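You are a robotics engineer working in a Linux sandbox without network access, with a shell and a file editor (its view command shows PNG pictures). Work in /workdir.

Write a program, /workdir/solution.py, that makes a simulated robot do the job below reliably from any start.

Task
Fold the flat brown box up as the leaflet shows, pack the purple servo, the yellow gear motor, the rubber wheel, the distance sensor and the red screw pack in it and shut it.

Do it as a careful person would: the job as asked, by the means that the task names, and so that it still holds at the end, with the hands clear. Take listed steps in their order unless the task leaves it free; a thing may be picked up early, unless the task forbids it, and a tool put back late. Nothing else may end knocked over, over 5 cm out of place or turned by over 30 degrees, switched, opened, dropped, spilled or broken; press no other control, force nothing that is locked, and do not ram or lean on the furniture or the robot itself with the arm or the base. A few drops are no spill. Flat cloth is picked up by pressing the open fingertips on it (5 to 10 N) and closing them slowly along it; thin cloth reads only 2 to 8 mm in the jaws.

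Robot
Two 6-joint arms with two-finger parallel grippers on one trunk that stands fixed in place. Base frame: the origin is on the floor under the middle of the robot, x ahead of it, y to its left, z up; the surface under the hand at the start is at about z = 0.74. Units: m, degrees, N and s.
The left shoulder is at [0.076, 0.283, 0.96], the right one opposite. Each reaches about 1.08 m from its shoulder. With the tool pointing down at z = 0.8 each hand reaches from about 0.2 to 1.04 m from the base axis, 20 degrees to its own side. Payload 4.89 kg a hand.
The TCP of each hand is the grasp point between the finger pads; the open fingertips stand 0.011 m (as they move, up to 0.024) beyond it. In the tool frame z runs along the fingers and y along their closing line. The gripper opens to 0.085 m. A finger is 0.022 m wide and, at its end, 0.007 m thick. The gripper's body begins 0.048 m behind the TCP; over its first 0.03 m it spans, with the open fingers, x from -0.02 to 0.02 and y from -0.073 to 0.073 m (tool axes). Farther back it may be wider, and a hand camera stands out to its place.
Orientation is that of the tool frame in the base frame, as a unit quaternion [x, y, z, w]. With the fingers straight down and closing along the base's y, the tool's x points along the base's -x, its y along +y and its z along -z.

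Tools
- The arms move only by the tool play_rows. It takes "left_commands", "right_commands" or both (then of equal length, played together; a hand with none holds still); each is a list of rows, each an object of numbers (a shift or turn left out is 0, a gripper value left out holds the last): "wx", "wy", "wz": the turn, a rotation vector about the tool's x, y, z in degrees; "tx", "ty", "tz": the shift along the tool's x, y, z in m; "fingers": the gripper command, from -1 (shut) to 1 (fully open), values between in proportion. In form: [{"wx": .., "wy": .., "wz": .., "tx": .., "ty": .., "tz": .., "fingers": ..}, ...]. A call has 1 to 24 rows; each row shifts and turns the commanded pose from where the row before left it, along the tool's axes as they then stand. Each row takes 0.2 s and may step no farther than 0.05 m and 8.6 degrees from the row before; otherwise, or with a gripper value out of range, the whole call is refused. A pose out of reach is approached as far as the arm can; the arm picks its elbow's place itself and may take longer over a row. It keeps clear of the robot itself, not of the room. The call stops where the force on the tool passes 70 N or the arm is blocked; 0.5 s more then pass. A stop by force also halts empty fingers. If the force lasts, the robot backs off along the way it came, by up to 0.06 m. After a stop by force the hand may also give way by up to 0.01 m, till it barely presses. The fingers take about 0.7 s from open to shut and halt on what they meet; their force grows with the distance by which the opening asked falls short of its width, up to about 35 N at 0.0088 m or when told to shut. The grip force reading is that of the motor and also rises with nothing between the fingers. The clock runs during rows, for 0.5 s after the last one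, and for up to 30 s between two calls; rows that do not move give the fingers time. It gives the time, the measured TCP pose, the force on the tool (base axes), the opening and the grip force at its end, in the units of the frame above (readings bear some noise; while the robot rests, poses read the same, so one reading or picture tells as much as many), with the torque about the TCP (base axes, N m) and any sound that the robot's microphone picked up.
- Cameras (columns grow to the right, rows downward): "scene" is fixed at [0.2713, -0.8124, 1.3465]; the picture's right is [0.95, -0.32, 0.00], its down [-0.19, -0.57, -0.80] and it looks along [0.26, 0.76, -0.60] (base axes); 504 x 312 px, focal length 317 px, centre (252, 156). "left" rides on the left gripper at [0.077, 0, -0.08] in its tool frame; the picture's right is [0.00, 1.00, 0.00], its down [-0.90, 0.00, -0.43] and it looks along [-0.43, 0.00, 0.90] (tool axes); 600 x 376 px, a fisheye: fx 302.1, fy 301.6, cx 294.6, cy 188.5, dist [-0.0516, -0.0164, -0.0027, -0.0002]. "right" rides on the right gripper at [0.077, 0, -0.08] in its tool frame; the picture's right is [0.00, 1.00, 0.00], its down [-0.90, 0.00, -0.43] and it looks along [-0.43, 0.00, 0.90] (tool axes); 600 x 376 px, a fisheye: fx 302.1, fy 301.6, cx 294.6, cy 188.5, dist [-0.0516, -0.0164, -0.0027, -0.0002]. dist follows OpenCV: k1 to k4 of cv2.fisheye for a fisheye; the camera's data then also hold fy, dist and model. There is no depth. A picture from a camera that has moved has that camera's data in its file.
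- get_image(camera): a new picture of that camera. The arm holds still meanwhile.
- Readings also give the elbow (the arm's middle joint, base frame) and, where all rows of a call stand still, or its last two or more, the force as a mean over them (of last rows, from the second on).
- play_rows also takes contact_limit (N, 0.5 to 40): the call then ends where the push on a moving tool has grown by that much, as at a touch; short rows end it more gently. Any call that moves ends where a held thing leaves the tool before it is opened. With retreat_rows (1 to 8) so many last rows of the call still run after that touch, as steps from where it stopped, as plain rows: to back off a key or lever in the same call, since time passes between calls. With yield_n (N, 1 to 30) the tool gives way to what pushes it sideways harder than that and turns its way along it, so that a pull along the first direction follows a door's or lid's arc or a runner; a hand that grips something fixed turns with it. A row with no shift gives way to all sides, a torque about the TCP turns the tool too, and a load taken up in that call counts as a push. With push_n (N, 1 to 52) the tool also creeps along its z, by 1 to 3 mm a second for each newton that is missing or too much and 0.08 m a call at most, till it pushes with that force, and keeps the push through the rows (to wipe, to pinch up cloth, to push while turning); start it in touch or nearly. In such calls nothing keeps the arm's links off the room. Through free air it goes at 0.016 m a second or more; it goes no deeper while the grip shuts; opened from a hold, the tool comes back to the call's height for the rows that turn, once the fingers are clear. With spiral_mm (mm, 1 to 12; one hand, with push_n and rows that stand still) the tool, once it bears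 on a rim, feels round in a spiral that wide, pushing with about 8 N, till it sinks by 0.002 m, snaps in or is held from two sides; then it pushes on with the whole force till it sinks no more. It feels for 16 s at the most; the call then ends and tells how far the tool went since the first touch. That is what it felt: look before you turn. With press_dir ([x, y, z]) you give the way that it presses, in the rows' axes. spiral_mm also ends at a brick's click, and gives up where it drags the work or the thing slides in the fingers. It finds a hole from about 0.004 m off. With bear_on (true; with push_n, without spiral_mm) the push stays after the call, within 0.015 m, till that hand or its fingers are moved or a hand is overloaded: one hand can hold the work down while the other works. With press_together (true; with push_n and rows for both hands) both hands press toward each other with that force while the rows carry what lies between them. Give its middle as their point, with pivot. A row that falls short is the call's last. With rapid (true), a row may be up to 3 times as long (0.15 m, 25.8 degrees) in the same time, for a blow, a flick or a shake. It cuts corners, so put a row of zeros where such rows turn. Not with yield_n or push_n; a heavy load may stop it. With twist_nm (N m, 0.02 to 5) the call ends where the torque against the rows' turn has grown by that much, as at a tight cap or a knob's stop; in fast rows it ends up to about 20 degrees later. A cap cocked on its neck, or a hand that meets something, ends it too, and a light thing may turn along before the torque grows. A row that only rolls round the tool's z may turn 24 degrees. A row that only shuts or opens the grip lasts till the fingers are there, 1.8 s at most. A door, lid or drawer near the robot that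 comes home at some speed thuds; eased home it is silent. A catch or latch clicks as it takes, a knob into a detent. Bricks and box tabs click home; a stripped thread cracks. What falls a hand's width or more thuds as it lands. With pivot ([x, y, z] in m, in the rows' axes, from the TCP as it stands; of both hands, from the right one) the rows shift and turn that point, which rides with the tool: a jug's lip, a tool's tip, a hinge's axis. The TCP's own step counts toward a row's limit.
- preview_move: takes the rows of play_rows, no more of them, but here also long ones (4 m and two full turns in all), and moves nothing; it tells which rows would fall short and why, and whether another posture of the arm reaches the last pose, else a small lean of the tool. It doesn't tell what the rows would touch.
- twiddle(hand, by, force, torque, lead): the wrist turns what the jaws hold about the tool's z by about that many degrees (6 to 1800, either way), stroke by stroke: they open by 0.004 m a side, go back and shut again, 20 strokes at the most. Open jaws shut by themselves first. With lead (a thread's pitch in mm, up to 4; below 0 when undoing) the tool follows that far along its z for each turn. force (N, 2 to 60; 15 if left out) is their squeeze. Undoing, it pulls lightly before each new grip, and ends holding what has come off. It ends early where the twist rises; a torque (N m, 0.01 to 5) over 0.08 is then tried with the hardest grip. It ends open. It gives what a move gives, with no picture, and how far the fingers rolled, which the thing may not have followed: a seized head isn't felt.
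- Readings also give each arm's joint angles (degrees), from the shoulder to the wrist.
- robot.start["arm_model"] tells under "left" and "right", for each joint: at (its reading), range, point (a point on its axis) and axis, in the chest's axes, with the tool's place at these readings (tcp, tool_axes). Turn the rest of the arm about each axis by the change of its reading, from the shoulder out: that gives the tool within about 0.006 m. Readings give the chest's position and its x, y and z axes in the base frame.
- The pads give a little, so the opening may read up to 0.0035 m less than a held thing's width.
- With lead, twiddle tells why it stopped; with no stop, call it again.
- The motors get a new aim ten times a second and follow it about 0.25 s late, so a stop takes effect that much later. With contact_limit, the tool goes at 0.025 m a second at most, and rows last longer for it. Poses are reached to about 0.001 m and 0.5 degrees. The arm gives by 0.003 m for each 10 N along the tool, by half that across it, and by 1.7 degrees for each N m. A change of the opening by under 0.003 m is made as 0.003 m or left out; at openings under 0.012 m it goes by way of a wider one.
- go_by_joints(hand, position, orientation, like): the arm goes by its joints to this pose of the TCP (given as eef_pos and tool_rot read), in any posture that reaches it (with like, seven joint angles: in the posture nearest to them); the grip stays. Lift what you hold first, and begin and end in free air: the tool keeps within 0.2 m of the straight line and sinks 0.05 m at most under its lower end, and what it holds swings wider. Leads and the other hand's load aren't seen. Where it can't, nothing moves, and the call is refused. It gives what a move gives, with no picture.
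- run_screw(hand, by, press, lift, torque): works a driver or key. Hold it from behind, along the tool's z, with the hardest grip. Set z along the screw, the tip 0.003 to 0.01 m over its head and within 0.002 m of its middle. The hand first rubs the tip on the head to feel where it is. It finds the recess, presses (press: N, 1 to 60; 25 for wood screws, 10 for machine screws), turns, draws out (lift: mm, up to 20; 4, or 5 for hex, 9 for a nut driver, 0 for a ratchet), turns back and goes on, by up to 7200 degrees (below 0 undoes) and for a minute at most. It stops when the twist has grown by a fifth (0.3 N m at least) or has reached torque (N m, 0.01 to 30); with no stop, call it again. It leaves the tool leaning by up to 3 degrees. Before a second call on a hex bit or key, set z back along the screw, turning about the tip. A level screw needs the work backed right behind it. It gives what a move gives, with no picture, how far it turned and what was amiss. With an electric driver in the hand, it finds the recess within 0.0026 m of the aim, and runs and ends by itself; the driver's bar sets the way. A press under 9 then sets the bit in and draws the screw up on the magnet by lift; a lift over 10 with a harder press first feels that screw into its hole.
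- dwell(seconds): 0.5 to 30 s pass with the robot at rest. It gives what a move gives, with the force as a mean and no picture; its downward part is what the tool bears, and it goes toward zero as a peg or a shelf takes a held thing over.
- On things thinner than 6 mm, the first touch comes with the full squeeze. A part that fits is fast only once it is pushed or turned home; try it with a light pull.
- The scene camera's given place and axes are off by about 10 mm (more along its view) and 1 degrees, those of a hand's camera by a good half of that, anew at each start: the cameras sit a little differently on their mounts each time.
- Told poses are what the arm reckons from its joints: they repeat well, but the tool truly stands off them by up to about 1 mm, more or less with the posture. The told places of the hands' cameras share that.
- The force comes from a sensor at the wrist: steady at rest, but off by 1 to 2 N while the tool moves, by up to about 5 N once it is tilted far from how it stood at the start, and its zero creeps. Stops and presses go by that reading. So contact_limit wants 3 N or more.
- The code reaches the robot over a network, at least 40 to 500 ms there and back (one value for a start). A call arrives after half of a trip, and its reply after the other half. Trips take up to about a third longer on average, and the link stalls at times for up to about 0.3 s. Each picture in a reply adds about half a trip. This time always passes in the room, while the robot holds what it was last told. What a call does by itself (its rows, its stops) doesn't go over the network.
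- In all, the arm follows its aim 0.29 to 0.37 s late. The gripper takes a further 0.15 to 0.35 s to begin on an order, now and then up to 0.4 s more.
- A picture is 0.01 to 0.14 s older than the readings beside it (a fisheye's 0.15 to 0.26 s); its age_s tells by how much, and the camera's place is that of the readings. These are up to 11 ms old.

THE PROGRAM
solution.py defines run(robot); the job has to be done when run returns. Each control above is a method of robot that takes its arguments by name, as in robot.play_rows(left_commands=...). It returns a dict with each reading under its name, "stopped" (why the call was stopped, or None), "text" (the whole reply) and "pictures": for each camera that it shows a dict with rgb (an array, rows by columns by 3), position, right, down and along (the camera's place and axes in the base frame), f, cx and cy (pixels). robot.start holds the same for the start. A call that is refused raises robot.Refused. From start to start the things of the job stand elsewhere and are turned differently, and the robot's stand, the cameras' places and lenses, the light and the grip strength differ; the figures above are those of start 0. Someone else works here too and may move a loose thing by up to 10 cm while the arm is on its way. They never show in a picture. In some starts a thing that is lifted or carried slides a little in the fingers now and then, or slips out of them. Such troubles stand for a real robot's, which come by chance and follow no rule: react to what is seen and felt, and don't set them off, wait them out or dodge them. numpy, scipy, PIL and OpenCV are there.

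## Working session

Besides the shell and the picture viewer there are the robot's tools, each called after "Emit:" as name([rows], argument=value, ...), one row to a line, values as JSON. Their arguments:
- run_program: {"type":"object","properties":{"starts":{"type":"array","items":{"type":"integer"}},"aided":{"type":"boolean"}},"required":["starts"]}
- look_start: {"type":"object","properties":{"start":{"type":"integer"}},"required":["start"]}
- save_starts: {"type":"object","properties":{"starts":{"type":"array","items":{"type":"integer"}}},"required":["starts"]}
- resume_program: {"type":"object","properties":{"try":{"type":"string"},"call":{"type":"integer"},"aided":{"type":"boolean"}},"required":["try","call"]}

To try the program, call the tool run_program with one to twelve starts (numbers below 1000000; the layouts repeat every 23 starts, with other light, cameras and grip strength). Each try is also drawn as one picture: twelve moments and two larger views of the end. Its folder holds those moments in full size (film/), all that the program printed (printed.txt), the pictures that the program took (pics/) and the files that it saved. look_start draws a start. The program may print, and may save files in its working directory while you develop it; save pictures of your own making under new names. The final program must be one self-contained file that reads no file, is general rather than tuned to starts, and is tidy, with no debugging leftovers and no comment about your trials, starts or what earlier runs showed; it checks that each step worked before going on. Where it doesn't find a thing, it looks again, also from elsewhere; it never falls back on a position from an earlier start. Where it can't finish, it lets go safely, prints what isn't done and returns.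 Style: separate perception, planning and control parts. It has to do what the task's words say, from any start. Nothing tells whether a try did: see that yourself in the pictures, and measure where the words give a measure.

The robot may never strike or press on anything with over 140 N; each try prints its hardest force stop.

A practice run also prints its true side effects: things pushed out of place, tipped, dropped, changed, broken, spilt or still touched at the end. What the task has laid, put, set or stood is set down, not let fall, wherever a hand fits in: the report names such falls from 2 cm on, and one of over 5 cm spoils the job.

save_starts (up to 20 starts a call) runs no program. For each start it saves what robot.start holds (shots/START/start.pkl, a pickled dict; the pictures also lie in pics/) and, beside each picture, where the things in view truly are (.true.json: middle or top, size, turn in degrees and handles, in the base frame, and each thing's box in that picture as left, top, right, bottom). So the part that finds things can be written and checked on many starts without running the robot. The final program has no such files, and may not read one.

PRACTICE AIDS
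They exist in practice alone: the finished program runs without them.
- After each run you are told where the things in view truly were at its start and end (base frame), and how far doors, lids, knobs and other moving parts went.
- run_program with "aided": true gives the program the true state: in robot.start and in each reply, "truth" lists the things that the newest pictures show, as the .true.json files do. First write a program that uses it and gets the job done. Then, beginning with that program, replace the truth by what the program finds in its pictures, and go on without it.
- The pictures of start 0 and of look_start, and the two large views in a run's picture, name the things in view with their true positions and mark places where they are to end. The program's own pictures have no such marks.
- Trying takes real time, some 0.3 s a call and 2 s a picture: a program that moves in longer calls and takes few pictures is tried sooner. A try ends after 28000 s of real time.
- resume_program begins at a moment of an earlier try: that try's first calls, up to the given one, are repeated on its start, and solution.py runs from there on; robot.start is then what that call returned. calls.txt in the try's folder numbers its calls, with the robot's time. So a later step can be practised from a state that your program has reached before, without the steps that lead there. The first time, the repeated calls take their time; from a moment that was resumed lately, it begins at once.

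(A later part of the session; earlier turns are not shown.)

```bash
cd /workdir/dev; cat src/s4_strokes.py src/s5_planner.py
```

```text
# ----------------------------------------------------- planning: the strokes

HOVER = 130.0       # fingertip height between strokes
CARRY = 80.0        # fingertip height with a part in the jaws
SCRAPE = -1.5       # fingertip height that keeps it pressed on the table
BITE = 9.0          # fingertip height when it takes a part

# A stroke is one way to do something: legs of poses in the box frame, and a cost.
Stroke = namedtuple("Stroke", "cost legs gap")
# A task offers strokes for one hand and aids for the other. The stroke touches some panels and sweeps them
# through some angles. The aid must lie within a few centimetres of it along "across". The outcome gives
# the least and the usual angle that each crease keeps.
Task = namedtuple("Task", "strokes aids touched sweep across outcome")

FLOOR_SPOTS = list(itertools.product((-50, -25, 0, 25, 50), (-50, -25, 0, 30, 55)))
LID_SPOTS = list(itertools.product((-50, -25, 0, 25, 50), (-170, -200, -230, -260)))

# The outer pad's edge (b, z), the opening and the lean, as the jaws roll the inner wall over into its slots.
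STRADDLE = [(165, 28, 50, 55), (125, 30, 50, 55), (105, 38, 50, 45), (88.5, 40, 50, 35), (88.5, 38, 47, 25),
            (88.5, 34, 44, 15), (88.5, 26, 40, 5), (88.5, 18, 35, 0), (88.5, 18, 20, 0), (88.5, 16, 14, 0)]


def variants(legs, face, side, offsets, swings=(0, 20, -20), gap=0.0):
    """The same stroke elsewhere along the crease, with the hand turned about or swung in its leading face."""
    corner = NAIL if face is X else PAD
    strokes = []
    for (rank, offset), swing, flip in itertools.product(enumerate(offsets), swings, (0, 180)):
        twist = turn(face, swing) @ turn(Z, flip)
        moved = [[Pose(p + offset * side - corner * abs(sin(swing)) * R[:, 2], R @ twist) for p, R in leg]
                 for leg in legs]
        strokes.append(Stroke(0.3 * rank + abs(swing) / 20 + flip / 900, moved, gap))
    return strokes


def holds(spots):
    """Ways to pin the card to the table with the shut fingers."""
    stances = [(0.5, attitude(camera)) for camera in range(0, 360, 90)]
    stances += [(abs(lean - 22) / 20 + flip / 600, attitude(toward + flip, lean, toward))
                for lean in (15, 25, 35) for toward in range(0, 360, 45) for flip in (0, 180)]
    return [Stroke(cost + math.hypot(a, 0) / 500, [[Pose(np.array([a, b, 14.0]), R)]], 0.0)
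            for a, b in spots for cost, R in stances]


def edge_lift(name, reach, rise, clear):
    """Legs that set the fingertip down beside a panel's free edge and lift that edge."""
    panel = PANELS[name]
    root, out, R = np.array([*panel.hinge, 0.0]), heading(panel.out), attitude(panel.out)
    entry = [Pose(root + (reach + PAD + 7 + clear) * out + 7 * Z, R), Pose(root + (reach + PAD + 7) * out + 2.5 * Z, R)]
    arc = [Pose(root + (PAD + reach * cos(t) + CARD / 2 * sin(t)) * out + (SCRAPE + (reach - CARD) * sin(t)) * Z, R)
           for t in np.linspace(0, rise, 5)]
    return entry, arc


def crease_task(name, reach, lever, over, outcome, offsets=(0, 25, -25), clear=0.0):
    """Lifts a panel and folds it past its place, as the card springs back."""
    panel = PANELS[name]
    root, out, R = np.array([*panel.hinge, 0.0]), heading(panel.out), attitude(panel.out)
    entry, arc = edge_lift(name, reach, 50, clear)

    def on_face(t):
        return root + (PAD + lever * cos(t) + CARD / 2 * sin(t)) * out + (lever * sin(t) + CARD / 2 * (1 - cos(t))) * Z

    heights = np.linspace(arc[-1].p[2], on_face(90)[2], 6)[1:-1]
    fold = [root + (PAD + (reach - CARD) * cos(t) + CARD / 2 * sin(t)) * out + z * Z
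            for t, z in zip((58, 66, 74, 82), heights)]
    fold += [on_face(t) for t in np.linspace(90, over, 8)]
    back = [on_face(t) + 2 * Z for t in np.linspace(over, 90, 5)]
    back.append(on_face(90) + (10 + max(reach * cos(outcome[0]), clear)) * out + 5 * Z)
    legs = [entry, arc, [Pose(p, R) for p in fold], [Pose(p, R) for p in back]]
    side = heading(panel.out + 90)
    return Task(variants(legs, X, side, offsets), holds(LID_SPOTS if panel.parent == "lid" else FLOOR_SPOTS),
                family(name), [{name: t} for t in (90, (90 + over) / 2, over)], side, {name: outcome})


def ear_task(name, side, over):
    """Sweeps an ear round its crease, on a side wall that stands at some angle."""
    hinge = np.array([*PANELS[name].hinge, 0.0])
    sa, sb, _ = np.sign(hinge)

    def behind(t):
        return hinge + 42 * np.array([-sa * sin(t - 21.6), sb * cos(t - 21.6), 0]) + (sa * 30 * cos(side) - sa * 4) * X + 40 * Z

    stances = [(abs(cos(camera)) / 2, attitude(camera)) for camera in range(0, 360, 45)]
    stances += [(0.6 + abs(cos(camera)) / 2, attitude(camera, 15, toward))
                for toward in range(0, 360, 45) for camera in range(0, 360, 90)]
    strokes = []
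    for cost, R in stances:
        sweep, back = ([Pose(behind(t) + 14 * R[:, 2], R) for t in angles]
                       for angles in (np.linspace(-35, over, 16), np.linspace(over, 45, 8)))
        strokes.append(Stroke(cost, [sweep[:1], sweep[1:], back[1:]], 0.0))
    return Task(strokes, holds(FLOOR_SPOTS), [name], [{name: 90}, {name: over}], None, {name: (55, 80)})


def curl_task():
    """Lifts the far end of the front panels and pushes it back, which creases the top of the wall."""
    entry, arc = edge_lift("front wall", 109.5, 45, 0)
    push, back = ([Pose(np.array([0, b, z], float), attitude(90)) for b, z in path] for path in
                  ([(165, 60), (140, 50), (120, 44), (99.5, 40)], [(170, 40), (195, 60)]))
    return Task(variants([entry, arc, push, back], X, X, (0, 12, -12)), holds(FLOOR_SPOTS), family("front wall"),
                [{"front wall": 30, "wall top": 130}], X, {"front wall": (-5, 7), "wall top": (45, 69)})


def lock_task():
    """Takes the front wall and the inner wall between the jaws and closes them on each other."""
    poses = []
    for b, z, gap, lean in STRADDLE:
        R = attitude(180, lean, 90)
        poses.append(Pose(np.array([0, b, z]) + gap / 2 * np.array([0, -cos(lean), sin(lean)])
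                          + shortening(gap) * R[:, 2], R))
    return Task(variants([poses[:1], poses[1:]], Y, X, (0,), (0, 15, -15), STRADDLE[0][2]), holds(FLOOR_SPOTS),
                family("front wall") + [name for name in PANELS if "front ear" in name],
                [{"front wall": 90, "wall top": t} for t in (60, 90, 135)], X, {"front wall": (83, 89.5)})


def behind_lid(wall, lid, radius, lean):
    """The back of the fingers against the outside of the lid, or of the back wall where the radius is negative."""
    slope = wall + lid
    normal = np.array([0, sin(slope), cos(slope)])
    crease = np.array([0, -86.5 - 53.2 * cos(wall), CARD / 2 + 53.2 * sin(wall)])
    touch = crease + radius * np.array([0, -cos(slope), sin(slope)]) - CARD / 2 * normal
    front, up = np.array([0, cos(lean), sin(lean)]), np.array([0, -sin(lean), cos(lean)])
    corner = max((NAIL * front, KNUCKLE * front + 6.5 * up, -NAIL * front), key=lambda v: v @ normal)
    return Pose(touch - corner, attitude(180, lean, 270))


def over_crease(lean, height):
    """The back of the fingers rolling over the top edge of the upright back wall."""
    front, up = np.array([0, cos(lean), sin(lean)]), np.array([0, -sin(lean), cos(lean)])
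    return Pose(np.array([0, -89.9, 54.7]) - KNUCKLE * front - height * up, attitude(180, lean, 270))


def from_behind(points, lean):
    return [Pose(np.array([0, b, z], float), attitude(180, lean, 270)) for b, z in points]


def lid_task():
    """Raises the lid by its flap, so that it stays ajar for a finger."""
    arc = [(-144.7 - 181 * cos(t), 181 * sin(t) - 3) for t in np.linspace(6.5, 70, 9)]
    legs = [from_behind(points, 42) for points in ([(-365, 17)], arc, arc[-2:-5:-1] + [(-350, 110)])]
    return Task(variants(legs, Y, X, (0, 25, -25)), holds(FLOOR_SPOTS), family("back wall"),
                [{"back wall": 25, "lid": 60}], None, {"lid": (9, 16)})


def back_wall_task():
    """Scoops the lid up, slides down to its root and pushes the back wall upright."""
    scoop = from_behind([(-292, 25)] + [(-139.7 - 154 * cos(t), 154 * sin(t)) for t in np.linspace(12, 45, 5)], 50)
    slide = [behind_lid(*state, 50) for state in ((8, 50, 145), (8, 63, 140), (8, 63, 60), (10, 62, 20))]
    push = [behind_lid(wall, lid, 8, 45) for wall, lid in ((15, 58), (28, 52), (42, 46), (58, 42), (74, 39), (90, 37))]
    legs = [from_behind([(-350, 25)], 50), scoop + slide + push, push[-2:1:-1] + from_behind([(-235, 45)], 45)]
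    return Task(variants(legs, Y, X, (0, 25, -25)), holds(FLOOR_SPOTS), family("back wall"),
                [{"back wall": 90, "lid": 40}], None, {"back wall": (28, 40), "lid": (15, 33)})


def shut_task():
    """One hand brings the back wall and the lid over; the other stops the box, then tucks the flap in."""
    wall = [behind_lid(angle, 0, -13, lean) for angle, lean in ((28, 50), (45, 42), (60, 35), (75, 25), (88, 10))]
    roll = [over_crease(*state) for state in ((0, 20), (-10, 20), (-20, 20), (-30, 20), (-34, 10), (-36, 0))]
    lid = [behind_lid(80, 75, radius, lean) for radius, lean in ((25, -25), (45, -5), (65, 10))]
    enter, seat = ([behind_lid(90, angle, 59, 10) for angle in angles] for angles in ((70, 78), (85, 92)))
    legs = [from_behind([(-235, 30)], 50), from_behind([(-160, 16)], 50) + wall + roll + lid, enter, seat]

    def in_front(points, lean):
        return [Pose(np.array([0, b, z], float), attitude(90, lean, 90)) for b, z in points]

    aids = [in_front([(120, 45)], 45), in_front([(97, 36)], 45),
            in_front([(140, 40), (150, 84)], 45) + in_front([(135, 84)], 8),
            in_front([(102.5, 81.5), (97.5, 73.5), (91, 66.5), (83, 61.5)], 8), in_front([(110, 72), (150, 100)], 8)]
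    return Task(variants(legs, Y, X, (0, 20, -20)), variants(aids, X, X, (0, 20, -20)), list(PANELS), [], X,
                {"back wall": (84, 90), "lid": (86, 90)})


def drags(wall, angle, shift):
    """Ways to pinch a standing wall and take the box along by a shift (a, b, turn)."""
    panel = PANELS[wall]
    out = heading(panel.out)
    pinch = Pose(np.array([*panel.hinge, 28.0]) + (28 / math.tan(math.radians(angle)) - 3 * (wall == "front wall")) * out,
                 attitude(panel.out + 90, 90 - angle, panel.out))
    strokes = variants([[pinch]], Y, heading(panel.out + 90), (0,), gap=40.0)
    steps = [(s * np.array([*shift[:2], 0]), turn(Z, s * shift[2])) for s in np.linspace(0, 1, 7)[1:]]
    return [Stroke(cost, [[entry], [Pose(by + R @ entry.p, R @ entry.R) for by, R in steps]], gap)
            for cost, ((entry,),), gap in strokes]


def overviews():
    """Sets of high poses from which the hand cameras see the table; the later ones are for a second look."""
    def high(x, y, camera):
        return Pose(np.array([x, y, TABLE + 330.0]), attitude(camera))

    return [[{"left": high(420, 200, 180), "right": high(420, -400, 180)},
             {"left": high(560, 120, 170), "right": high(560, -260, 190)}],
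            [{"left": high(700, 250, 150), "right": high(720, -250, 180)},
             {"left": high(450, 300, 90), "right": high(620, -450, 230)}],
            [{"left": high(480, 100, 0), "right": high(480, -450, 290)}]]


def grasps(name):
    """Ways to take a part across its width, in the part's own frame."""
    part = PARTS[name]
    turns = range(0, 180, 30) if part.size[0] == part.size[1] else [0]
    return [stroke for angle in turns for stroke in
            variants([[Pose(np.array([part.grip, 0, BITE - shortening(part.width)]), attitude(angle))]], Y, X, (0,),
                     (0, 15, -15, 30, -30, 40, -40), part.size[1] + 20)]


# ------------------------------------------- planning: choices and free ways

COMFORT = 25.0      # clearance beyond which more is of no use
PARK = {"left": Pose(np.array([400.0, 480.0, TABLE + 330]), attitude(180)),
        "right": Pose(np.array([400.0, -560.0, TABLE + 330]), attitude(180))}
EASY = 2.5          # the cost of a task that is not worth improving on
# Shifts of the box (a, b, turn), by what they cost.
SHIFTS = sorted((2 + math.hypot(a, b) / 50 + abs(angle) / 10, (a, b, angle)) for a, b, angle in itertools.product(
    (-50, -25, 0, 25, 50, 80), (-40, 0, 40, 80, 120, 160), (-30, -20, -10, 0, 10, 20)))


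def strain(room):
    return np.where(room < 0, np.inf, 8 * np.maximum(1 - room / COMFORT, 0) ** 2)


def stacked(poses):
    return Pose(np.array([pose.p for pose in poses]), np.array([pose.R for pose in poses]))


def samples(stroke):
    """A few poses that stand for a stroke, with two on the way down to it and one above its end."""
    poses = [pose for leg in stroke.legs for pose in leg]
    kept = sorted({*np.linspace(0, len(poses) - 1, min(len(poses), 9)).round().astype(int),
                   *np.cumsum([len(leg) for leg in stroke.legs]) - 1})
    return stacked([raised(poses[0], HOVER), raised(poses[0], HOVER / 2), *(poses[k] for k in kept),
                    raised(poses[-1], HOVER)])


class Planner:
    """Chooses the strokes that leave the arms most room, and finds the ways between them."""

    def __init__(self, arms, scene):
        self.arms = arms
        self.scene = scene

    def room(self, hand, poses, gap, walls, touching):
        """The arm's spheres and their least clearance at each pose; touching fingers are left out."""
        centres, room = self.arms[hand].body(*poses, gap)
        near = centres[..., -len(HAND_SPHERES):, :]
        table = np.where(FINGERS, 1e3, centres[..., 2] - TABLE - RADIUS).min(-1)
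        card = (distance_to(walls, near) - HAND_SPHERES[:, 3] + 1e3 * touching * FINGERS[-len(HAND_SPHERES):]).min(-1)
        leaflet = (distance_to([self.scene.leaflet], centres) - RADIUS).min(-1) - 6
        return centres, np.minimum.reduce([room, 3 * table, 3 * card, leaflet])

    def rate(self, hand, strokes, frame, walls, touching=False, taking=None):
        """The cost of each stroke for a hand, and the arm's spheres along it."""
        p, R = stacked([samples(stroke) for stroke in strokes])
        centres, room = self.room(hand, Pose(frame.point(p), frame.R @ R), strokes[0].gap, walls, touching)
        near = centres[..., -len(HAND_SPHERES):, :]
        parts = (distance_to(self.scene.part_blocks(taking), near) - HAND_SPHERES[:, 3]).min((-1, -2))
        crowding = 10 * np.maximum(1 - parts / 8, 0) ** 2
        return np.array([stroke.cost for stroke in strokes]) + strain(room.min(-1)) + crowding, centres

    def rate_alone(self, hand, *arguments):
        """The cost of each stroke for a hand while the other is parked."""
        costs, bodies = self.rate(hand, *arguments)
        parked = self.arms[other(hand)].body(*stacked([PARK[other(hand)]]), MAX_GAP)[0]
        return costs + strain(room_between(np.concatenate(bodies), parked).reshape(len(costs), -1).min(1))

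    def pair(self, task, box):
        """The cost of the best way to do a task, the working hand, its stroke and the other hand's aid."""
        swept = [block for angles in task.sweep for block in box.folded(angles).blocks(task.touched)]
        untouched = [name for name in PANELS if name not in task.touched]
        spots = np.array([aid.legs[0][0].p for aid in task.aids])
        best = (np.inf, None, None, None)
        for hand in HANDS:
            costs, bodies = self.rate(hand, task.strokes, box.frame, box.blocks(untouched), touching=True)
            if costs.min() >= best[0]:
                continue
            aid_costs, aid_bodies = self.rate(other(hand), task.aids, box.frame, box.blocks(), not task.sweep)
            aid_costs += strain(3 * (distance_to(swept, aid_bodies[:, 2]) - RADIUS).min(-1))
            for k in np.argsort(costs)[:16]:
                total = costs[k] + aid_costs
                if task.across is not None:
                    offset = np.abs((spots - task.strokes[k].legs[0][0].p) @ task.across)
                    total += np.where(offset > 40, np.inf, offset / 60)
                hopeful = np.argsort(total)[:np.sum(total < best[0])]
                for some in np.array_split(hopeful, len(hopeful) // 100 + 1):
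                    if some.size and total[some[0]] < best[0]:
                        total[some] += strain(self.apart(bodies[k], aid_bodies[some]))
                        j = some[np.argmin(total[some])]
                        if total[j] < best[0]:
                            best = (total[j], hand, task.strokes[k], task.aids[j])
        return best

    @staticmethod
    def apart(worker, aids):
        """The clearance between a stroke and each aid: while the aid goes down, and while the stroke runs."""
        waiting = room_between(worker[:1], np.concatenate(aids)).reshape(len(aids), -1)
        working = room_between(worker, np.concatenate(aids[:, 2:-1])).min(0).reshape(len(aids), -1)
        return np.minimum(waiting.min(1), working.min(1))

    def fits(self, box, now):
        """Whether the box would lie on the table, no nearer to the other things than is safe or than now."""
        def nearness(candidate):
            outline = np.concatenate([candidate.points(name, rim(name)) for name in PANELS])
            return np.array([min(distance_to(self.scene.part_blocks(), outline).min(), 30),
                             min(distance_to([self.scene.leaflet], outline).min(), 20)])

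        feet = [(a, b, 0) for a in (-70, 70) for b in (80, -80)] + [(a, -270, 0) for a in (-50, 50)]
        return self.scene.on_table(box.frame.point(feet)).all() and (nearness(box) >= nearness(now) - 1).all()

    def relocation(self, task, cost):
        """The hand, stroke and shift that drag the box to where the task is roomy, if that is worth it."""
        box, best = self.scene.box, None
        walls = [name for name in ("front wall", "far side", "near side") if box.angles[name] > 65][:1]
        for size, shift in SHIFTS if walls else []:
            if size + EASY >= cost:
                break
            stages = [Box(box.frame.moved(*(s * np.array(shift))), box.angles) for s in (1, 0.7, 0.35)]
            if all(self.fits(stage, box) for stage in stages):
                there = size + max(self.pair(task, stages[0])[0], EASY)
                strokes = drags(walls[0], box.angles[walls[0]], shift)
                for hand in HANDS if there < cost else []:
                    costs = there + self.rate_alone(hand, strokes, box.frame, [])
                    if costs.min() < cost:
                        cost, best = costs.min(), (hand, strokes[np.argmin(costs)], shift)
        return best

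    def close_views(self):
        """For each hand, low poses round the blank that turn its camera different ways."""
        views = []
        for hand, camera in itertools.product(HANDS, (90, 180, 270)):
            strokes = [Stroke(abs(b - middle) / 50 + abs(a) / 30 + abs(turned) / 15,
                              [[Pose(np.array([a, b, 170.0]), attitude(camera + turned))]], 0.0)
                       for middle in [-80 - 90 * sin(camera)] for a in (-40, 0, 40, 80)
                       for b in range(-250, 101, 50) for turned in (0, 30, -30)]
            costs = self.rate_alone(hand, strokes, self.scene.box.frame, [])
            if costs.min() < np.inf:
                views.append({**PARK, hand: self.scene.box.frame.pose(strokes[np.argmin(costs)].legs[0][0])})
        return views

    def transfer(self, name, box):
        """The cost of the best way to pack a part, the hand, its grasp, and the part's place in the box frame."""
        strokes, (a, b, angle) = grasps(name), PARTS[name].slot
        walls, best = box.blocks(), (np.inf, None, None, None)
        for hand in HANDS:
            taking = self.rate_alone(hand, strokes, self.scene.parts[name], walls, False, name)
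            for flip in range(0, 360, 30 if PARTS[name].size[0] == PARTS[name].size[1] else 180):
                fitting = [abs((turn(Z, flip) @ stroke.legs[0][0].R[:, 1]) @ Y) > 0.99 for stroke in strokes]
                narrow = [stroke._replace(gap=PARTS[name].width + 8) for stroke in strokes]
                placing = self.rate_alone(hand, narrow, box.frame.moved(a, b, angle + flip, CARD), walls, True, name)
                total = np.where(fitting, taking + placing, np.inf)
                if total.min() < best[0]:
                    best = (total.min(), hand, strokes[np.argmin(total)], (a, b, angle + flip, CARD))
        return best

    def route(self, hand, start, end, gap, partner):
        """The lowest roomy way over to a pose, and its least clearance."""
        walls = self.scene.box.blocks() if self.scene.box else []
        ways = []
        for height in (0, 190, 260, 340):
            first, last = raised(start, TABLE + height), raised(end, TABLE + height)
            across = self.arms[hand].between(first, last)
            upright = [Pose(p, low.R) for low, high in ((start, first), (end, last)) for p in np.linspace(low.p, high.p, 5)]
            centres, room = self.room(hand, stacked(upright + across), gap, walls, False)
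            room = np.minimum(room, room_between(centres, partner)[:, 0])
            ways.append((round(room.min() - min(room[0] - 3, 0)), [first, *across, end]))
            if ways[-1][0] >= COMFORT / 2:
                break
        return max(ways, key=lambda way: way[0])

    def arrange(self, poses, gaps, targets):
        """Moves, hand by hand, to the targets; a hand that is in the other's way goes aside first."""
        orders = []
        for count, first in itertools.product(range(3), HANDS):
            aside = [(hand, PARK[hand]) for hand in (other(first), first)[:count]]
            now, moves, least = dict(poses), [], np.inf
            for hand, target in aside + [(hand, targets[hand]) for hand in (first, other(first)) if hand in targets]:
                partner = self.arms[other(hand)].body(*stacked([now[other(hand)]]), gaps[other(hand)])[0]
                room, way = self.route(hand, now[hand], target, gaps[hand], partner)
                now[hand], least = target, min(least, room)
                moves.append((hand, way))
            if least >= COMFORT / 2:
                return moves
            orders.append((least, moves))
        least, moves = max(orders, key=lambda order: order[0])
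        if least < 0:
            raise Trouble("the arms find no free way")
        return moves
```

```bash
cd /workdir/dev; cat src/s6_control.py src/s7_job.py
```

```text
# ------------------------------------------------------------------- control

GIVE = 0.35         # how far a fingertip lags behind its aim, for each newton against it


def tip_pose(reading, hand):
    R = Rotation.from_quat(reading[hand + "_tool_rot"]).as_matrix()
    return Pose(np.array(reading[hand + "_eef_pos"]) * 1000 + TIP * R[:, 2], R)


def rows_between(start, end, step):
    a, b = (pose.p - TIP * pose.R[:, 2] for pose in (start, end))
    twist = Rotation.from_matrix(start.R.T @ end.R).as_rotvec()
    count = math.ceil(max(length(b - a) / step, math.degrees(length(twist)) / 8.0) - 0.02)
    rows, R = [], start.R
    for _ in range(count):
        values = [*(R.T @ (b - a) / count / 1000), *np.degrees(twist / count)]
        rows.append({key: float(v) for key, v in zip(("tx", "ty", "tz", "wx", "wy", "wz"), values)})
        R = R @ cv2.Rodrigues(twist / count)[0]
    return rows


def jaw_command(gap):
    return float(np.clip(2 * gap / MAX_GAP - 1, -1, 1))


class Hands:
    """Moves the hands by rows. It keeps each hand's aim, and its trail since it was last in free air."""

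    def __init__(self, robot):
        self.robot = robot
        self.reading = robot.start
        self.aim = {hand: self.pose(hand) for hand in HANDS}
        self.trail = {hand: [] for hand in HANDS}

    def pose(self, hand):
        return tip_pose(self.reading, hand)

    def force(self, hand):
        return np.array(self.reading[hand + "_force"])

    def gap(self, hand):
        return max(self.reading[hand + "_finger_gap"] * 1000, 0.0)

    def play(self, hand, rows, **options):
        """Tells whether all rows ran."""
        for first in range(0, len(rows), 24):
            try:
                self.reading = self.robot.play_rows(**{hand + "_commands": rows[first:first + 24]}, **options)
            except self.robot.Refused as refusal:
                raise Trouble(f"the {hand} arm refused a move: {refusal}") from None
            if self.reading["stopped"]:
                return False
        return True

    def follow(self, hand, poses, step, limit=None, gaps=None):
        """Passes through the poses, by at most a step in each row; tells whether it got to the last."""
        rows, last = [], self.aim[hand]
        for k, pose in enumerate(poses):
            leg = rows_between(last, pose, step) or [{} for _ in range(4 if gaps else 0)]
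            if gaps and gaps[k] != gaps[k + 1]:
                for row, gap in zip(leg, np.linspace(gaps[k], gaps[k + 1], len(leg) + 1)[1:]):
                    row["fingers"] = jaw_command(gap)
            rows += leg
            last = pose
        done = not rows or self.play(hand, rows + [{}], **({"contact_limit": limit} if limit else {}))
        self.aim[hand] = last if done else self.pose(hand)
        return done

    def travel(self, hand, poses, step=40.0):
        """Moves through free air."""
        done = self.follow(hand, poses, step)
        self.aim[hand], self.trail[hand] = self.pose(hand), []
        if not done or length(self.aim[hand].p - poses[-1].p) > 8:
            raise Trouble(f"the {hand} hand did not arrive")

    def trace(self, hand, poses, step=8.0, limit=35, gaps=None):
        """Moves in touch with the work."""
        self.trail[hand] += [self.aim[hand], *poses]
        if not self.follow(hand, poses, step, limit, gaps) or length(self.pose(hand).p - poses[-1].p) > 16:
            raise Trouble(f"the {hand} hand is blocked")

    def descend(self, hand, pose):
        """Comes down to a pose, feeling its way over the last part."""
        above = raised(pose, max(pose.p[2] + 12, TABLE + 62))
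        self.trail[hand] += [self.aim[hand], above]
        if not self.follow(hand, [above], 30.0):
            raise Trouble(f"the {hand} hand is blocked")
        self.trace(hand, [pose], limit=8)

    def shift(self, hand, by, step, limit=None):
        return self.follow(hand, [Pose(self.aim[hand].p + by, self.aim[hand].R)], step, limit)

    def rise(self, hand, height=HOVER):
        """Lifts the hand off its work."""
        if self.force(hand)[2] > 12:
            self.shift(hand, 25 * Z, 12.0)
            self.aim[hand] = self.pose(hand)
        self.travel(hand, [raised(self.aim[hand], TABLE + height)], 25.0)

    def back_out(self, hand):
        """Goes back along the trail, from its first pose that is near the hand."""
        if self.trail[hand]:
            apart = length(stacked(self.trail[hand]).p - self.pose(hand).p)
            here = np.argmax(apart < apart.min() + 5)
            self.aim[hand] = Pose(self.pose(hand).p - GIVE * self.force(hand), self.pose(hand).R)
            self.follow(hand, self.trail[hand][:here][::-1], 12.0, 40)
            self.aim[hand] = self.pose(hand)
        self.rise(hand)

    def set_gap(self, hand, gap):
        """Opens or shuts the jaws; tells the opening that they come to."""
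        self.play(hand, [{"fingers": jaw_command(gap)}])
        return self.gap(hand)

    def bear_down(self, hand, force):
        """Presses straight down and keeps that push while the other hand works."""
        self.play(hand, [{}] * 10, push_n=force, press_dir=(self.pose(hand).R.T @ -Z).tolist(), bear_on=True)
        self.aim[hand] = self.pose(hand)
        if self.force(hand)[2] < 0.6 * force:
            raise Trouble(f"the {hand} hand finds nothing to hold down")

    def scrape(self, hand):
        """Sets the fingertips on the table; past the table's edge they stay level with its top."""
        before = self.force(hand)[2]
        self.shift(hand, (SCRAPE - 2.5) * Z, 1.0)
        if self.force(hand)[2] - before < 1.5:
            self.shift(hand, 1.5 * Z, 2.0)

    def lever(self, hand, arc, direction, force):
        """Pushes against a free edge and carries it along an arc; tells whether it still bears on it."""
        R = self.aim[hand].R
        rows = [{}] * 10 + [row for a, b in itertools.pairwise(arc) for row in rows_between(Pose(a.p, R), Pose(b.p, R), 45)]
        self.trail[hand] += arc
        done = self.play(hand, rows, push_n=force, press_dir=(R.T @ direction).tolist())
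        self.aim[hand] = Pose(self.pose(hand).p - GIVE * self.force(hand), self.pose(hand).R)
        return done and self.force(hand) @ -direction > 1.5


# ------------------------------------------------------------------- the job

TRIES = 4
HOLD_FORCE = 45
LEVER_FORCE = 17
LOCKED_WALL = 12.0  # most that the front wall measures across once its tabs are home


class Job:
    """The steps of the job, each tried again until it is seen to have worked."""

    def __init__(self, robot):
        chest = np.array(robot.start["chest position"]) * 1000
        arms = {hand: Arm(robot.start["arm_model"][hand], chest, side) for hand, side in zip(HANDS, (1, -1))}
        self.scene = Scene()
        self.eyes = Eyes(robot, arms, self.scene)
        self.planner = Planner(arms, self.scene)
        self.hands = Hands(robot)

    # Moves that all steps share

    def go(self, targets, step=40.0):
        poses = {hand: self.hands.aim[hand] for hand in HANDS}
        gaps = {hand: self.hands.gap(hand) for hand in HANDS}
        for hand, way in self.planner.arrange(poses, gaps, targets):
            self.hands.travel(hand, way, step)

    def legs(self, stroke):
        return [[self.scene.box.frame.pose(pose) for pose in leg] for leg in stroke.legs]

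    def ready(self, strokes):
        """Brings each hand over its stroke, the others aside; tells whether the box is still where it was."""
        before = self.scene.box.frame
        self.go({**PARK, **{hand: raised(self.legs(stroke)[0][0], TABLE + HOVER) for hand, stroke in strokes.items()}})
        for hand, stroke in strokes.items():
            if abs(self.hands.gap(hand) - stroke.gap) > 2:
                self.hands.set_gap(hand, stroke.gap)
        self.eyes.watch_box()
        return before.apart(self.scene.box.frame, 200) < 12

    def let_go(self):
        """Frees both hands from whatever they are doing, the working one before the one that holds."""
        for hand in sorted(HANDS, key=lambda hand: self.hands.force(hand)[2]):
            if self.hands.trail[hand] and 3 < self.hands.gap(hand) < 70:
                self.hands.set_gap(hand, self.hands.gap(hand) + 15)
            self.hands.back_out(hand)

    def persist(self, step):
        """Runs a step until it reports success, looking afresh after any trouble."""
        reason = "it did not hold"
        for attempt in range(TRIES):
            try:
                if step(attempt):
                    return
            except Trouble as trouble:
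                reason = str(trouble)
                self.let_go()
                self.look_round()
        raise Trouble(reason)

    # Finding things

    def look_from(self, poses):
        """Takes pictures from those of the poses that a hand can get to."""
        views = []
        for targets in poses:
            try:
                self.go(targets)
            except Trouble:
                continue
            views += self.eyes.views(targets)
        return views

    def survey(self):
        for hand in HANDS:
            self.hands.travel(hand, [raised(self.hands.aim[hand], TABLE + 330)])
            self.hands.set_gap(hand, 0)
        views = self.eyes.views(["scene"])
        for poses in overviews():
            views += self.look_from(poses)
            if self.eyes.find_blank(views) and self.eyes.find_leaflet(views):
                break
        if self.scene.box is None:
            raise Trouble("the flat box is not to be seen")
        views += self.look_from(self.planner.close_views())
        self.eyes.calibrate(views)
        self.eyes.find_table(views)
        self.eyes.find_parts(views)

    def look_round(self, names=PARTS):
        """Looks for the box and the parts anew, from high up and then from elsewhere."""
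        views = self.eyes.views(["scene"])
        for poses in overviews():
            views += self.look_from(poses)
            self.eyes.find_box(views)
            if self.eyes.find_parts(views) >= set(names):
                break

    # Folding

    def plan(self, task):
        """Brings the hands to a task, after dragging the box elsewhere if it is cramped where it is."""
        for _ in range(TRIES):
            cost, hand, stroke, aid = self.planner.pair(task, self.scene.box)
            drag = self.planner.relocation(task, cost)
            if drag:
                self.drag(*drag)
            elif hand is None:
                raise Trouble("the arms have no room for it")
            elif self.ready({hand: stroke, other(hand): aid}):
                return hand, stroke, aid
        raise Trouble("the box does not stay in place")

    def drag(self, hand, stroke, shift):
        if self.ready({hand: stroke}):
            (entry,), way = self.legs(stroke)
            self.hands.descend(hand, entry)
            if self.hands.set_gap(hand, 0) < 1:
                raise Trouble("the wall is not in the jaws")
            self.hands.trace(hand, way, limit=15)
            self.scene.box = Box(self.scene.box.frame.moved(*shift), self.scene.box.angles)
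            self.hands.set_gap(hand, stroke.gap)
            self.hands.rise(hand)
            self.eyes.watch_box()

    def fold(self, make_task, work):
        """One hand holds the card down while the other works; a retry folds a little farther."""
        def step(attempt):
            task = make_task(5 * attempt)
            hand, stroke, aid = self.plan(task)
            self.hands.descend(other(hand), self.legs(aid)[0][0])
            self.hands.bear_down(other(hand), HOLD_FORCE)
            self.hands.descend(hand, self.legs(stroke)[0][0])
            work(hand, self.legs(stroke), task)
            self.hands.rise(hand)
            self.hands.rise(other(hand))
            return self.check(task)

        self.persist(step)

    def check(self, task):
        self.eyes.watch_box({name: usual for name, (_, usual) in task.outcome.items()})
        return all(self.scene.box.angles[name] >= least for name, (least, _) in task.outcome.items())

    def push(self, hand, legs, _task):
        for leg in legs[1:]:
            self.hands.trace(hand, leg, 10.0, None)

    def lift_edge(self, hand, entry, arc):
        """An edge that slips off the fingertip stays a little raised, so the next pass gets under it."""
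        inward = unit((arc[-1].p - arc[0].p) * (X + Y))
        for _ in range(TRIES):
            self.hands.trace(hand, entry, limit=8)
            self.hands.scrape(hand)
            if self.hands.lever(hand, arc, inward, LEVER_FORCE):
                return
            self.hands.travel(hand, [raised(entry[0], arc[-1].p[2])], 20.0)
        raise Trouble("the edge slips off the fingertip")

    def crease(self, hand, legs, task):
        entry, arc = legs[:2]
        if all(self.scene.box.angles[name] < 25 for name in task.outcome):
            self.lift_edge(hand, entry, arc)
        else:
            self.hands.trace(hand, entry[:1] + arc[1:])
        self.push(hand, legs[1:], task)

    def lock(self, hand, legs, _task):
        self.hands.trace(hand, legs[1], 6.0, 40, [gap for _, _, gap, _ in STRADDLE])
        across = self.hands.set_gap(hand, 0)
        self.hands.set_gap(hand, 30)
        if not 6 < across < LOCKED_WALL:
            raise Trouble("the inner wall did not go home")
        self.scene.box = self.scene.box.folded({name: 90.0 for name in PANELS if name.endswith(
            ("side", "front ear", "front wall", "wall top", "inner wall"))})

    def fold_sides(self):
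        def side(name):
            return lambda more: crease_task(name, 53.5, 41, 163 + more, (68, 80), (0, 25, -25, 55, -55))

        for name in sorted(("far side", "near side"), key=lambda n: self.planner.pair(side(n)(0), self.scene.box)[0]):
            self.fold(side(name), self.crease)

    def fold_ears(self):
        for name in ("far front ear", "near front ear", "far back ear", "near back ear"):
            self.fold(lambda more: ear_task(name, self.scene.box.angles[PANELS[name].parent], 150 + more), self.push)

    def fold_front(self):
        self.fold(lambda _: curl_task(), self.crease)
        self.fold(lambda more: crease_task("front wall", 55, 41, 92 + more, (35, 48), clear=42), self.crease)
        self.fold(lambda _: lock_task(), self.lock)

    def fold_back(self):
        for name in ("far wing", "near wing"):
            self.fold(lambda more: crease_task(name, 43.5, 33, 176 + more, (84, 91), (0, 20, 40)), self.crease)
        self.fold(lambda more: crease_task("flap", 45.3, 34, 102 + more, (40, 51)), self.crease)
        self.fold(lambda _: lid_task(), self.push)
        self.fold(lambda _: back_wall_task(), self.push)

    # Packing

    def pick(self, name):
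        """Takes a part; tells the hand, the grasp and where in the box the part is to go."""
        for _ in range(TRIES):
            if name not in self.scene.parts:
                raise Trouble(f"the {name} is not to be seen")
            frame = self.scene.parts[name]
            _, hand, grasp, slot = self.planner.transfer(name, self.scene.box)
            if hand is None:
                raise Trouble(f"no hand has room to take the {name}")
            self.go({**PARK, hand: raised(frame.pose(grasp.legs[0][0]), TABLE + HOVER)})
            self.hands.set_gap(hand, grasp.gap)
            self.eyes.watch_part(name, hand)
            if name in self.scene.parts and frame.apart(self.scene.parts[name], 30) < 15:
                self.hands.descend(hand, self.scene.parts[name].pose(grasp.legs[0][0]))
                if self.hands.set_gap(hand, 0) < 8:
                    raise Trouble(f"the {name} is not in the jaws")
                del self.scene.parts[name]
                return hand, grasp, slot
        raise Trouble(f"the {name} does not stay in place")

    def place(self, name, hand, grasp, slot):
        width = self.hands.gap(hand)
        self.hands.rise(hand, CARRY)
        frame = self.scene.box.frame.moved(*slot)
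        target = frame.pose(grasp.legs[0][0])
        self.go({hand: raised(target, TABLE + CARRY)}, 25.0)
        if self.hands.gap(hand) < width / 2:
            raise Trouble(f"the {name} slipped out")
        self.hands.trail[hand] = [self.hands.aim[hand], target]
        if self.hands.follow(hand, [raised(target, target.p[2] + 5)], 4.0, 6):
            self.hands.shift(hand, -6.5 * Z, 1.2, 5)
        self.hands.set_gap(hand, self.hands.gap(hand) + 9)
        self.scene.parts[name] = frame
        self.hands.rise(hand)
        self.eyes.watch_part(name, hand)

    def pack(self, name):
        def step(_):
            if not self.scene.is_packed(name):
                self.place(name, *self.pick(name))
            return self.scene.is_packed(name)

        self.persist(step)

    # Shutting

    def shut(self):
        def step(_):
            task = shut_task()
            hand, stroke, aid = self.plan(task)
            for mover, legs in ((other(hand), self.legs(aid)), (hand, self.legs(stroke))):
                self.hands.descend(mover, legs[0][0])
                self.hands.trace(mover, legs[1], limit=25)
            self.hands.trace(other(hand), self.legs(aid)[2])
            self.eyes.watch_box({"back wall": 90, "lid": 59})
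            (_, over, enter, seat), (_, _, _, tuck, leave) = self.legs(stroke), self.legs(aid)
            self.hands.trace(hand, over[-1:])
            self.hands.trace(other(hand), tuck, 5.0, 25)
            self.hands.trace(hand, enter, 3.0, 25)
            self.hands.trace(other(hand), leave)
            self.hands.trace(hand, seat, 3.0, 25)
            self.hands.shift(hand, 15 * Z, 4.0)
            for mover in HANDS:
                self.hands.rise(mover)
            self.scene.box = self.scene.box.folded({"flap": 90.0})
            return self.check(task)

        self.persist(step)

    def run(self):
        steps = [("find the things", self.survey), ("fold the sides", self.fold_sides),
                 ("fold the ears", self.fold_ears), ("lock the front wall", self.fold_front),
                 ("fold the wings, the flap and the back wall", self.fold_back),
                 *((f"pack the {name}", functools.partial(self.pack, name)) for name in PARTS),
                 ("shut the lid", self.shut)]
        for done, (_, step) in enumerate(steps):
            try:
                step()
            except Trouble as trouble:
                print(f"Not done, as {trouble}: " + "; ".join(label for label, _ in steps[done:]))
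                break
        else:
            print("The box is folded, packed and shut.")
        try:
            self.let_go()
            self.go(PARK)
        except Trouble as trouble:
            print(f"The hands are not parked, as {trouble}.")


def run(robot):
    Job(robot).run()
```

```bash
cd /workdir/dev; cat mk2.sh stub.py trace.py m_truth.py ang.py
```

```text
# usage: mk2.sh main.py   (dev build with recorder)
cd /workdir/dev; touch src/s3_perception.py; cat src/s1*.py src/s2*.py src/s3*.py src/s4*.py src/s5*.py src/s6*.py src/s7*.py model0.py stub.py trace.py $1 > ../solution.py; python3 -m py_compile ../solution.py
# dev: truth-fed eyes
def short(n):
    n = n[15:].replace('left', 'far').replace('right', 'near').replace('lid wing', 'wing').replace('lid flap', 'flap')
    return n
def leaflet_block(F):
    return Block(F.point([0, -96.5 + 67.4, 132.5]), F.R @ turn(X, 63), np.array([210, 148.5, 2.]))
def truth_frame(T):
    P, Q = [], []
    for n, t in T.items():
        if n == 'flat brown box': P.append((0, 0)); Q.append(t['centre'][:2])
        if short(n) in ('far side', 'near side', 'front wall', 'back wall'): P.append(PANELS[short(n)].hinge); Q.append(t['pivot'][:2])
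    if 'flat brown box' not in T: return None
    yaw = T['flat brown box']['yaw']; P = np.array(P, float); Q = np.array(Q) * 1000
    f = lambda x: np.r_[(P @ turn(Z, x[2])[:2, :2].T + x[:2] - Q).ravel(), wrap(x[2] + 180 - yaw)]
    x = least_squares(f, [*Q[0], yaw - 180]).x
    return Frame(x[0], x[1], wrap(x[2]))
def truth_angles(T): return {short(n): t['now'] for n, t in T.items() if n.startswith('flat') and 'now' in t}
def truth_part(t): return Frame(t['centre'][0] * 1000, t['centre'][1] * 1000, t['yaw'], t['foot_top_z'][0] * 1000 - TABLE)
class TruthEyes:
    def __init__(s, robot, arms, scene): s.robot = robot; s.scene = scene; s.T = {}
    def views(s, cams):
        for c in cams:
            r = s.robot.get_image(camera=c); s.T.update({t['name']: t for t in r['truth']})
        return []
    def find_box(s, v=None):
        s.scene.box = Box(truth_frame(s.T), {**(s.scene.box.angles if s.scene.box else dict.fromkeys(PANELS, 0.)), **truth_angles(s.T)}); return True
    find_blank = find_box
    def find_leaflet(s, v):
        t = s.T.get('box leaflet')
        if t: s.scene.leaflet = leaflet_block(truth_part(t))
        return bool(t)
    def calibrate(s, v): pass
    def find_table(s, v):
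        from scipy.spatial import Delaunay
        b = s.scene.box; P = [b.points(n, rim(n))[:, :2] for n in PANELS] + [np.array([t['centre'][:2]]) * 1000 for n, t in s.T.items() if n in PARTS or n == 'box leaflet']
        D = Delaunay(np.concatenate(P)); s.scene.on_table = lambda p: D.find_simplex(p[:, :2]) >= 0
    def find_parts(s, v):
        s.scene.parts.update({n: truth_part(s.T[n]) for n in PARTS if n in s.T}); return set(s.scene.parts)
    def watch_box(s, expected=None):
        s.views(('scene', 'left', 'right')); s.find_box()
    def watch_part(s, name, hand):
        s.views((hand,)); s.scene.parts[name] = truth_part(s.T[name])
# dev: recording and logging
import pickle, time, traceback
np.set_printoptions(suppress=True, linewidth=200, precision=1)
def f0(v): return ','.join(f'{u:.0f}' for u in v)
def f1(v): return ','.join(f'{u:.1f}' for u in v)
def ab(n): return ''.join(w[0] for w in n.split())
class Recorder:
    def __init__(s, robot): s.r = robot; s.start = {'arm_model': ARM_MODEL, **robot.start}; s.Refused = robot.Refused; s.n = 0; s.log = []; s.label = ''; s.T = {}; s.t = 0; s.job = None
    def play_rows(s, **kw):
        s.n += 1; r = s.r.play_rows(**kw); s.t = r['t']
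        h = 'left' if 'left_commands' in kw else 'right'; b = s.job.scene.box
        F = b.frame if b else Frame(0, 0, 0); x = [l[:90] for l in r['text'].split('\n') if not l.startswith(('t:', 'left', 'right', 'chest', 'stops so', 'truth'))]
        line = f"  {s.n} {h[0]} {len(kw[h + '_commands'])}r{'P' if 'push_n' in kw else ''} {f1(F.local(tip_pose(r, h).p))} F {f0(np.array(r[h + '_force']) @ F.R)} g{r[h + '_finger_gap'] * 1000:.1f} {' '.join(x)}"
        s.lines.append(line)
        if r['stopped']: print(line[:110])
        return r
    def get_image(s, camera):
        s.n += 1; r = s.r.get_image(camera=camera); s.T.update({t['name']: t for t in r.get('truth', [])})
        s.log.append(dict(n=s.n, camera=camera, label=s.label, reply={**r, 'pictures': {c: {k: v for k, v in p.items() if k != 'rgb'} for c, p in r['pictures'].items()}}))
        return r
    def note(s, text, loud=True):
        s.lines.append(text)
        if loud: print(text)
def wrap_method(cls, name, after):
    old = getattr(cls, name)
    def new(self, *a, **k):
        r = old(self, *a, **k); after(self, r, *a, **k); return r
    setattr(cls, name, new)
def instrument(R):
    def plan(job, r, task):
        R.label = ab(list(task.outcome)[-1]); h, st, aid = r; e = aid.legs[0][0]
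        R.note(f" plan {R.label} {h[0]} at {f0(st.legs[0][0].p)} z{f1(st.legs[0][0].R[:, 2])} aid {f0(e.p[:2])} z{f1(e.R[:, 2])}", False)
    wrap_method(Job, 'plan', plan)
    def check(job, ok, task):
        b = job.scene.box; A = truth_angles(R.T); F = truth_frame(R.T)
        e = f" e{f1([*F.local(b.frame.origin)[:2], wrap(b.frame.angle - F.angle)])}" if F and Eyes is not TruthEyes else ''
        R.note(f"#{R.n} {R.t:.0f}s {'' if ok else 'BAD '}" + ' '.join(f"{ab(n)}={b.angles[n]:.0f}" + (f"/{A[n]:.0f}" if n in A and e else '') for n in task.outcome) + e + ('' if e else f" @{f0(b.frame.origin[:2])},{b.frame.angle:.1f}"))
    wrap_method(Job, 'check', check)
    wrap_method(Job, 'drag', lambda job, r, hand, st, shift: R.note(f"#{R.n} drag {hand} {shift}"))
    def place(job, r, name, hand, grasp, slot):
        F = truth_frame(R.T) or job.scene.box.frame; t = R.T.get(name)
        R.note(f"#{R.n} {R.t:.0f}s {name.split()[-1]} {hand[0]} " + (f"off {f0(F.local(np.array(t['centre']) * 1000)[:2] - slot[:2])} z{t['foot_top_z'][0] * 1000 - TABLE:.0f} yaw {wrap(t['yaw'] - F.angle - slot[2]):.0f} tilt {t['tilt']}" if t else ''))
    wrap_method(Job, 'place', place)
    wrap_method(Hands, 'lever', lambda H, ok, *a: ok or R.note(f'#{R.n} slip'))
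    old = Trouble.__init__
    Trouble.__init__ = lambda s, *a: (old(s, *a), R.note(f"#{R.n} TROUBLE {a[0]}"))[0]
def traced(robot, main):
    R = Recorder(robot); R.lines = []; instrument(R); R.job = job = Job(R); t0 = time.time()
    try: main(job, R)
    except Exception: print(traceback.format_exc()[-900:])
    finally:
        print(f'calls {R.n} sim {R.t:.0f}s real {time.time() - t0:.0f}s cpu {time.process_time():.0f}s')
        open('log.txt', 'w').write('\n'.join(R.lines)); pickle.dump(R.log, open('rec.pkl', 'wb'))
Eyes = TruthEyes
def run(robot): traced(robot, lambda job, R: job.run())
import pickle,sys,glob
d=sorted(glob.glob('/workdir/runs/'+sys.argv[1]+'*'))[0]; lo,hi=(map(int,sys.argv[2:4]) if len(sys.argv)>2 else (0,9999))
A={};last={}
for e in pickle.load(open(d+'/rec.pkl','rb')):
    for t in e['reply'].get('truth',[]):
        if t['name'].startswith('flat') and 'now' in t: A[''.join(w[0] for w in t['name'][15:].replace('left','far').replace('right','near').split())]=round(t['now'])
    ch={k:v for k,v in A.items() if abs(v-last.get(k,0))>1}
    if ch and lo<=e['n']<=hi: print(e['n'],*[f'{k}={v}' for k,v in ch.items()],end='; ')
    last.update(ch)
print()
```

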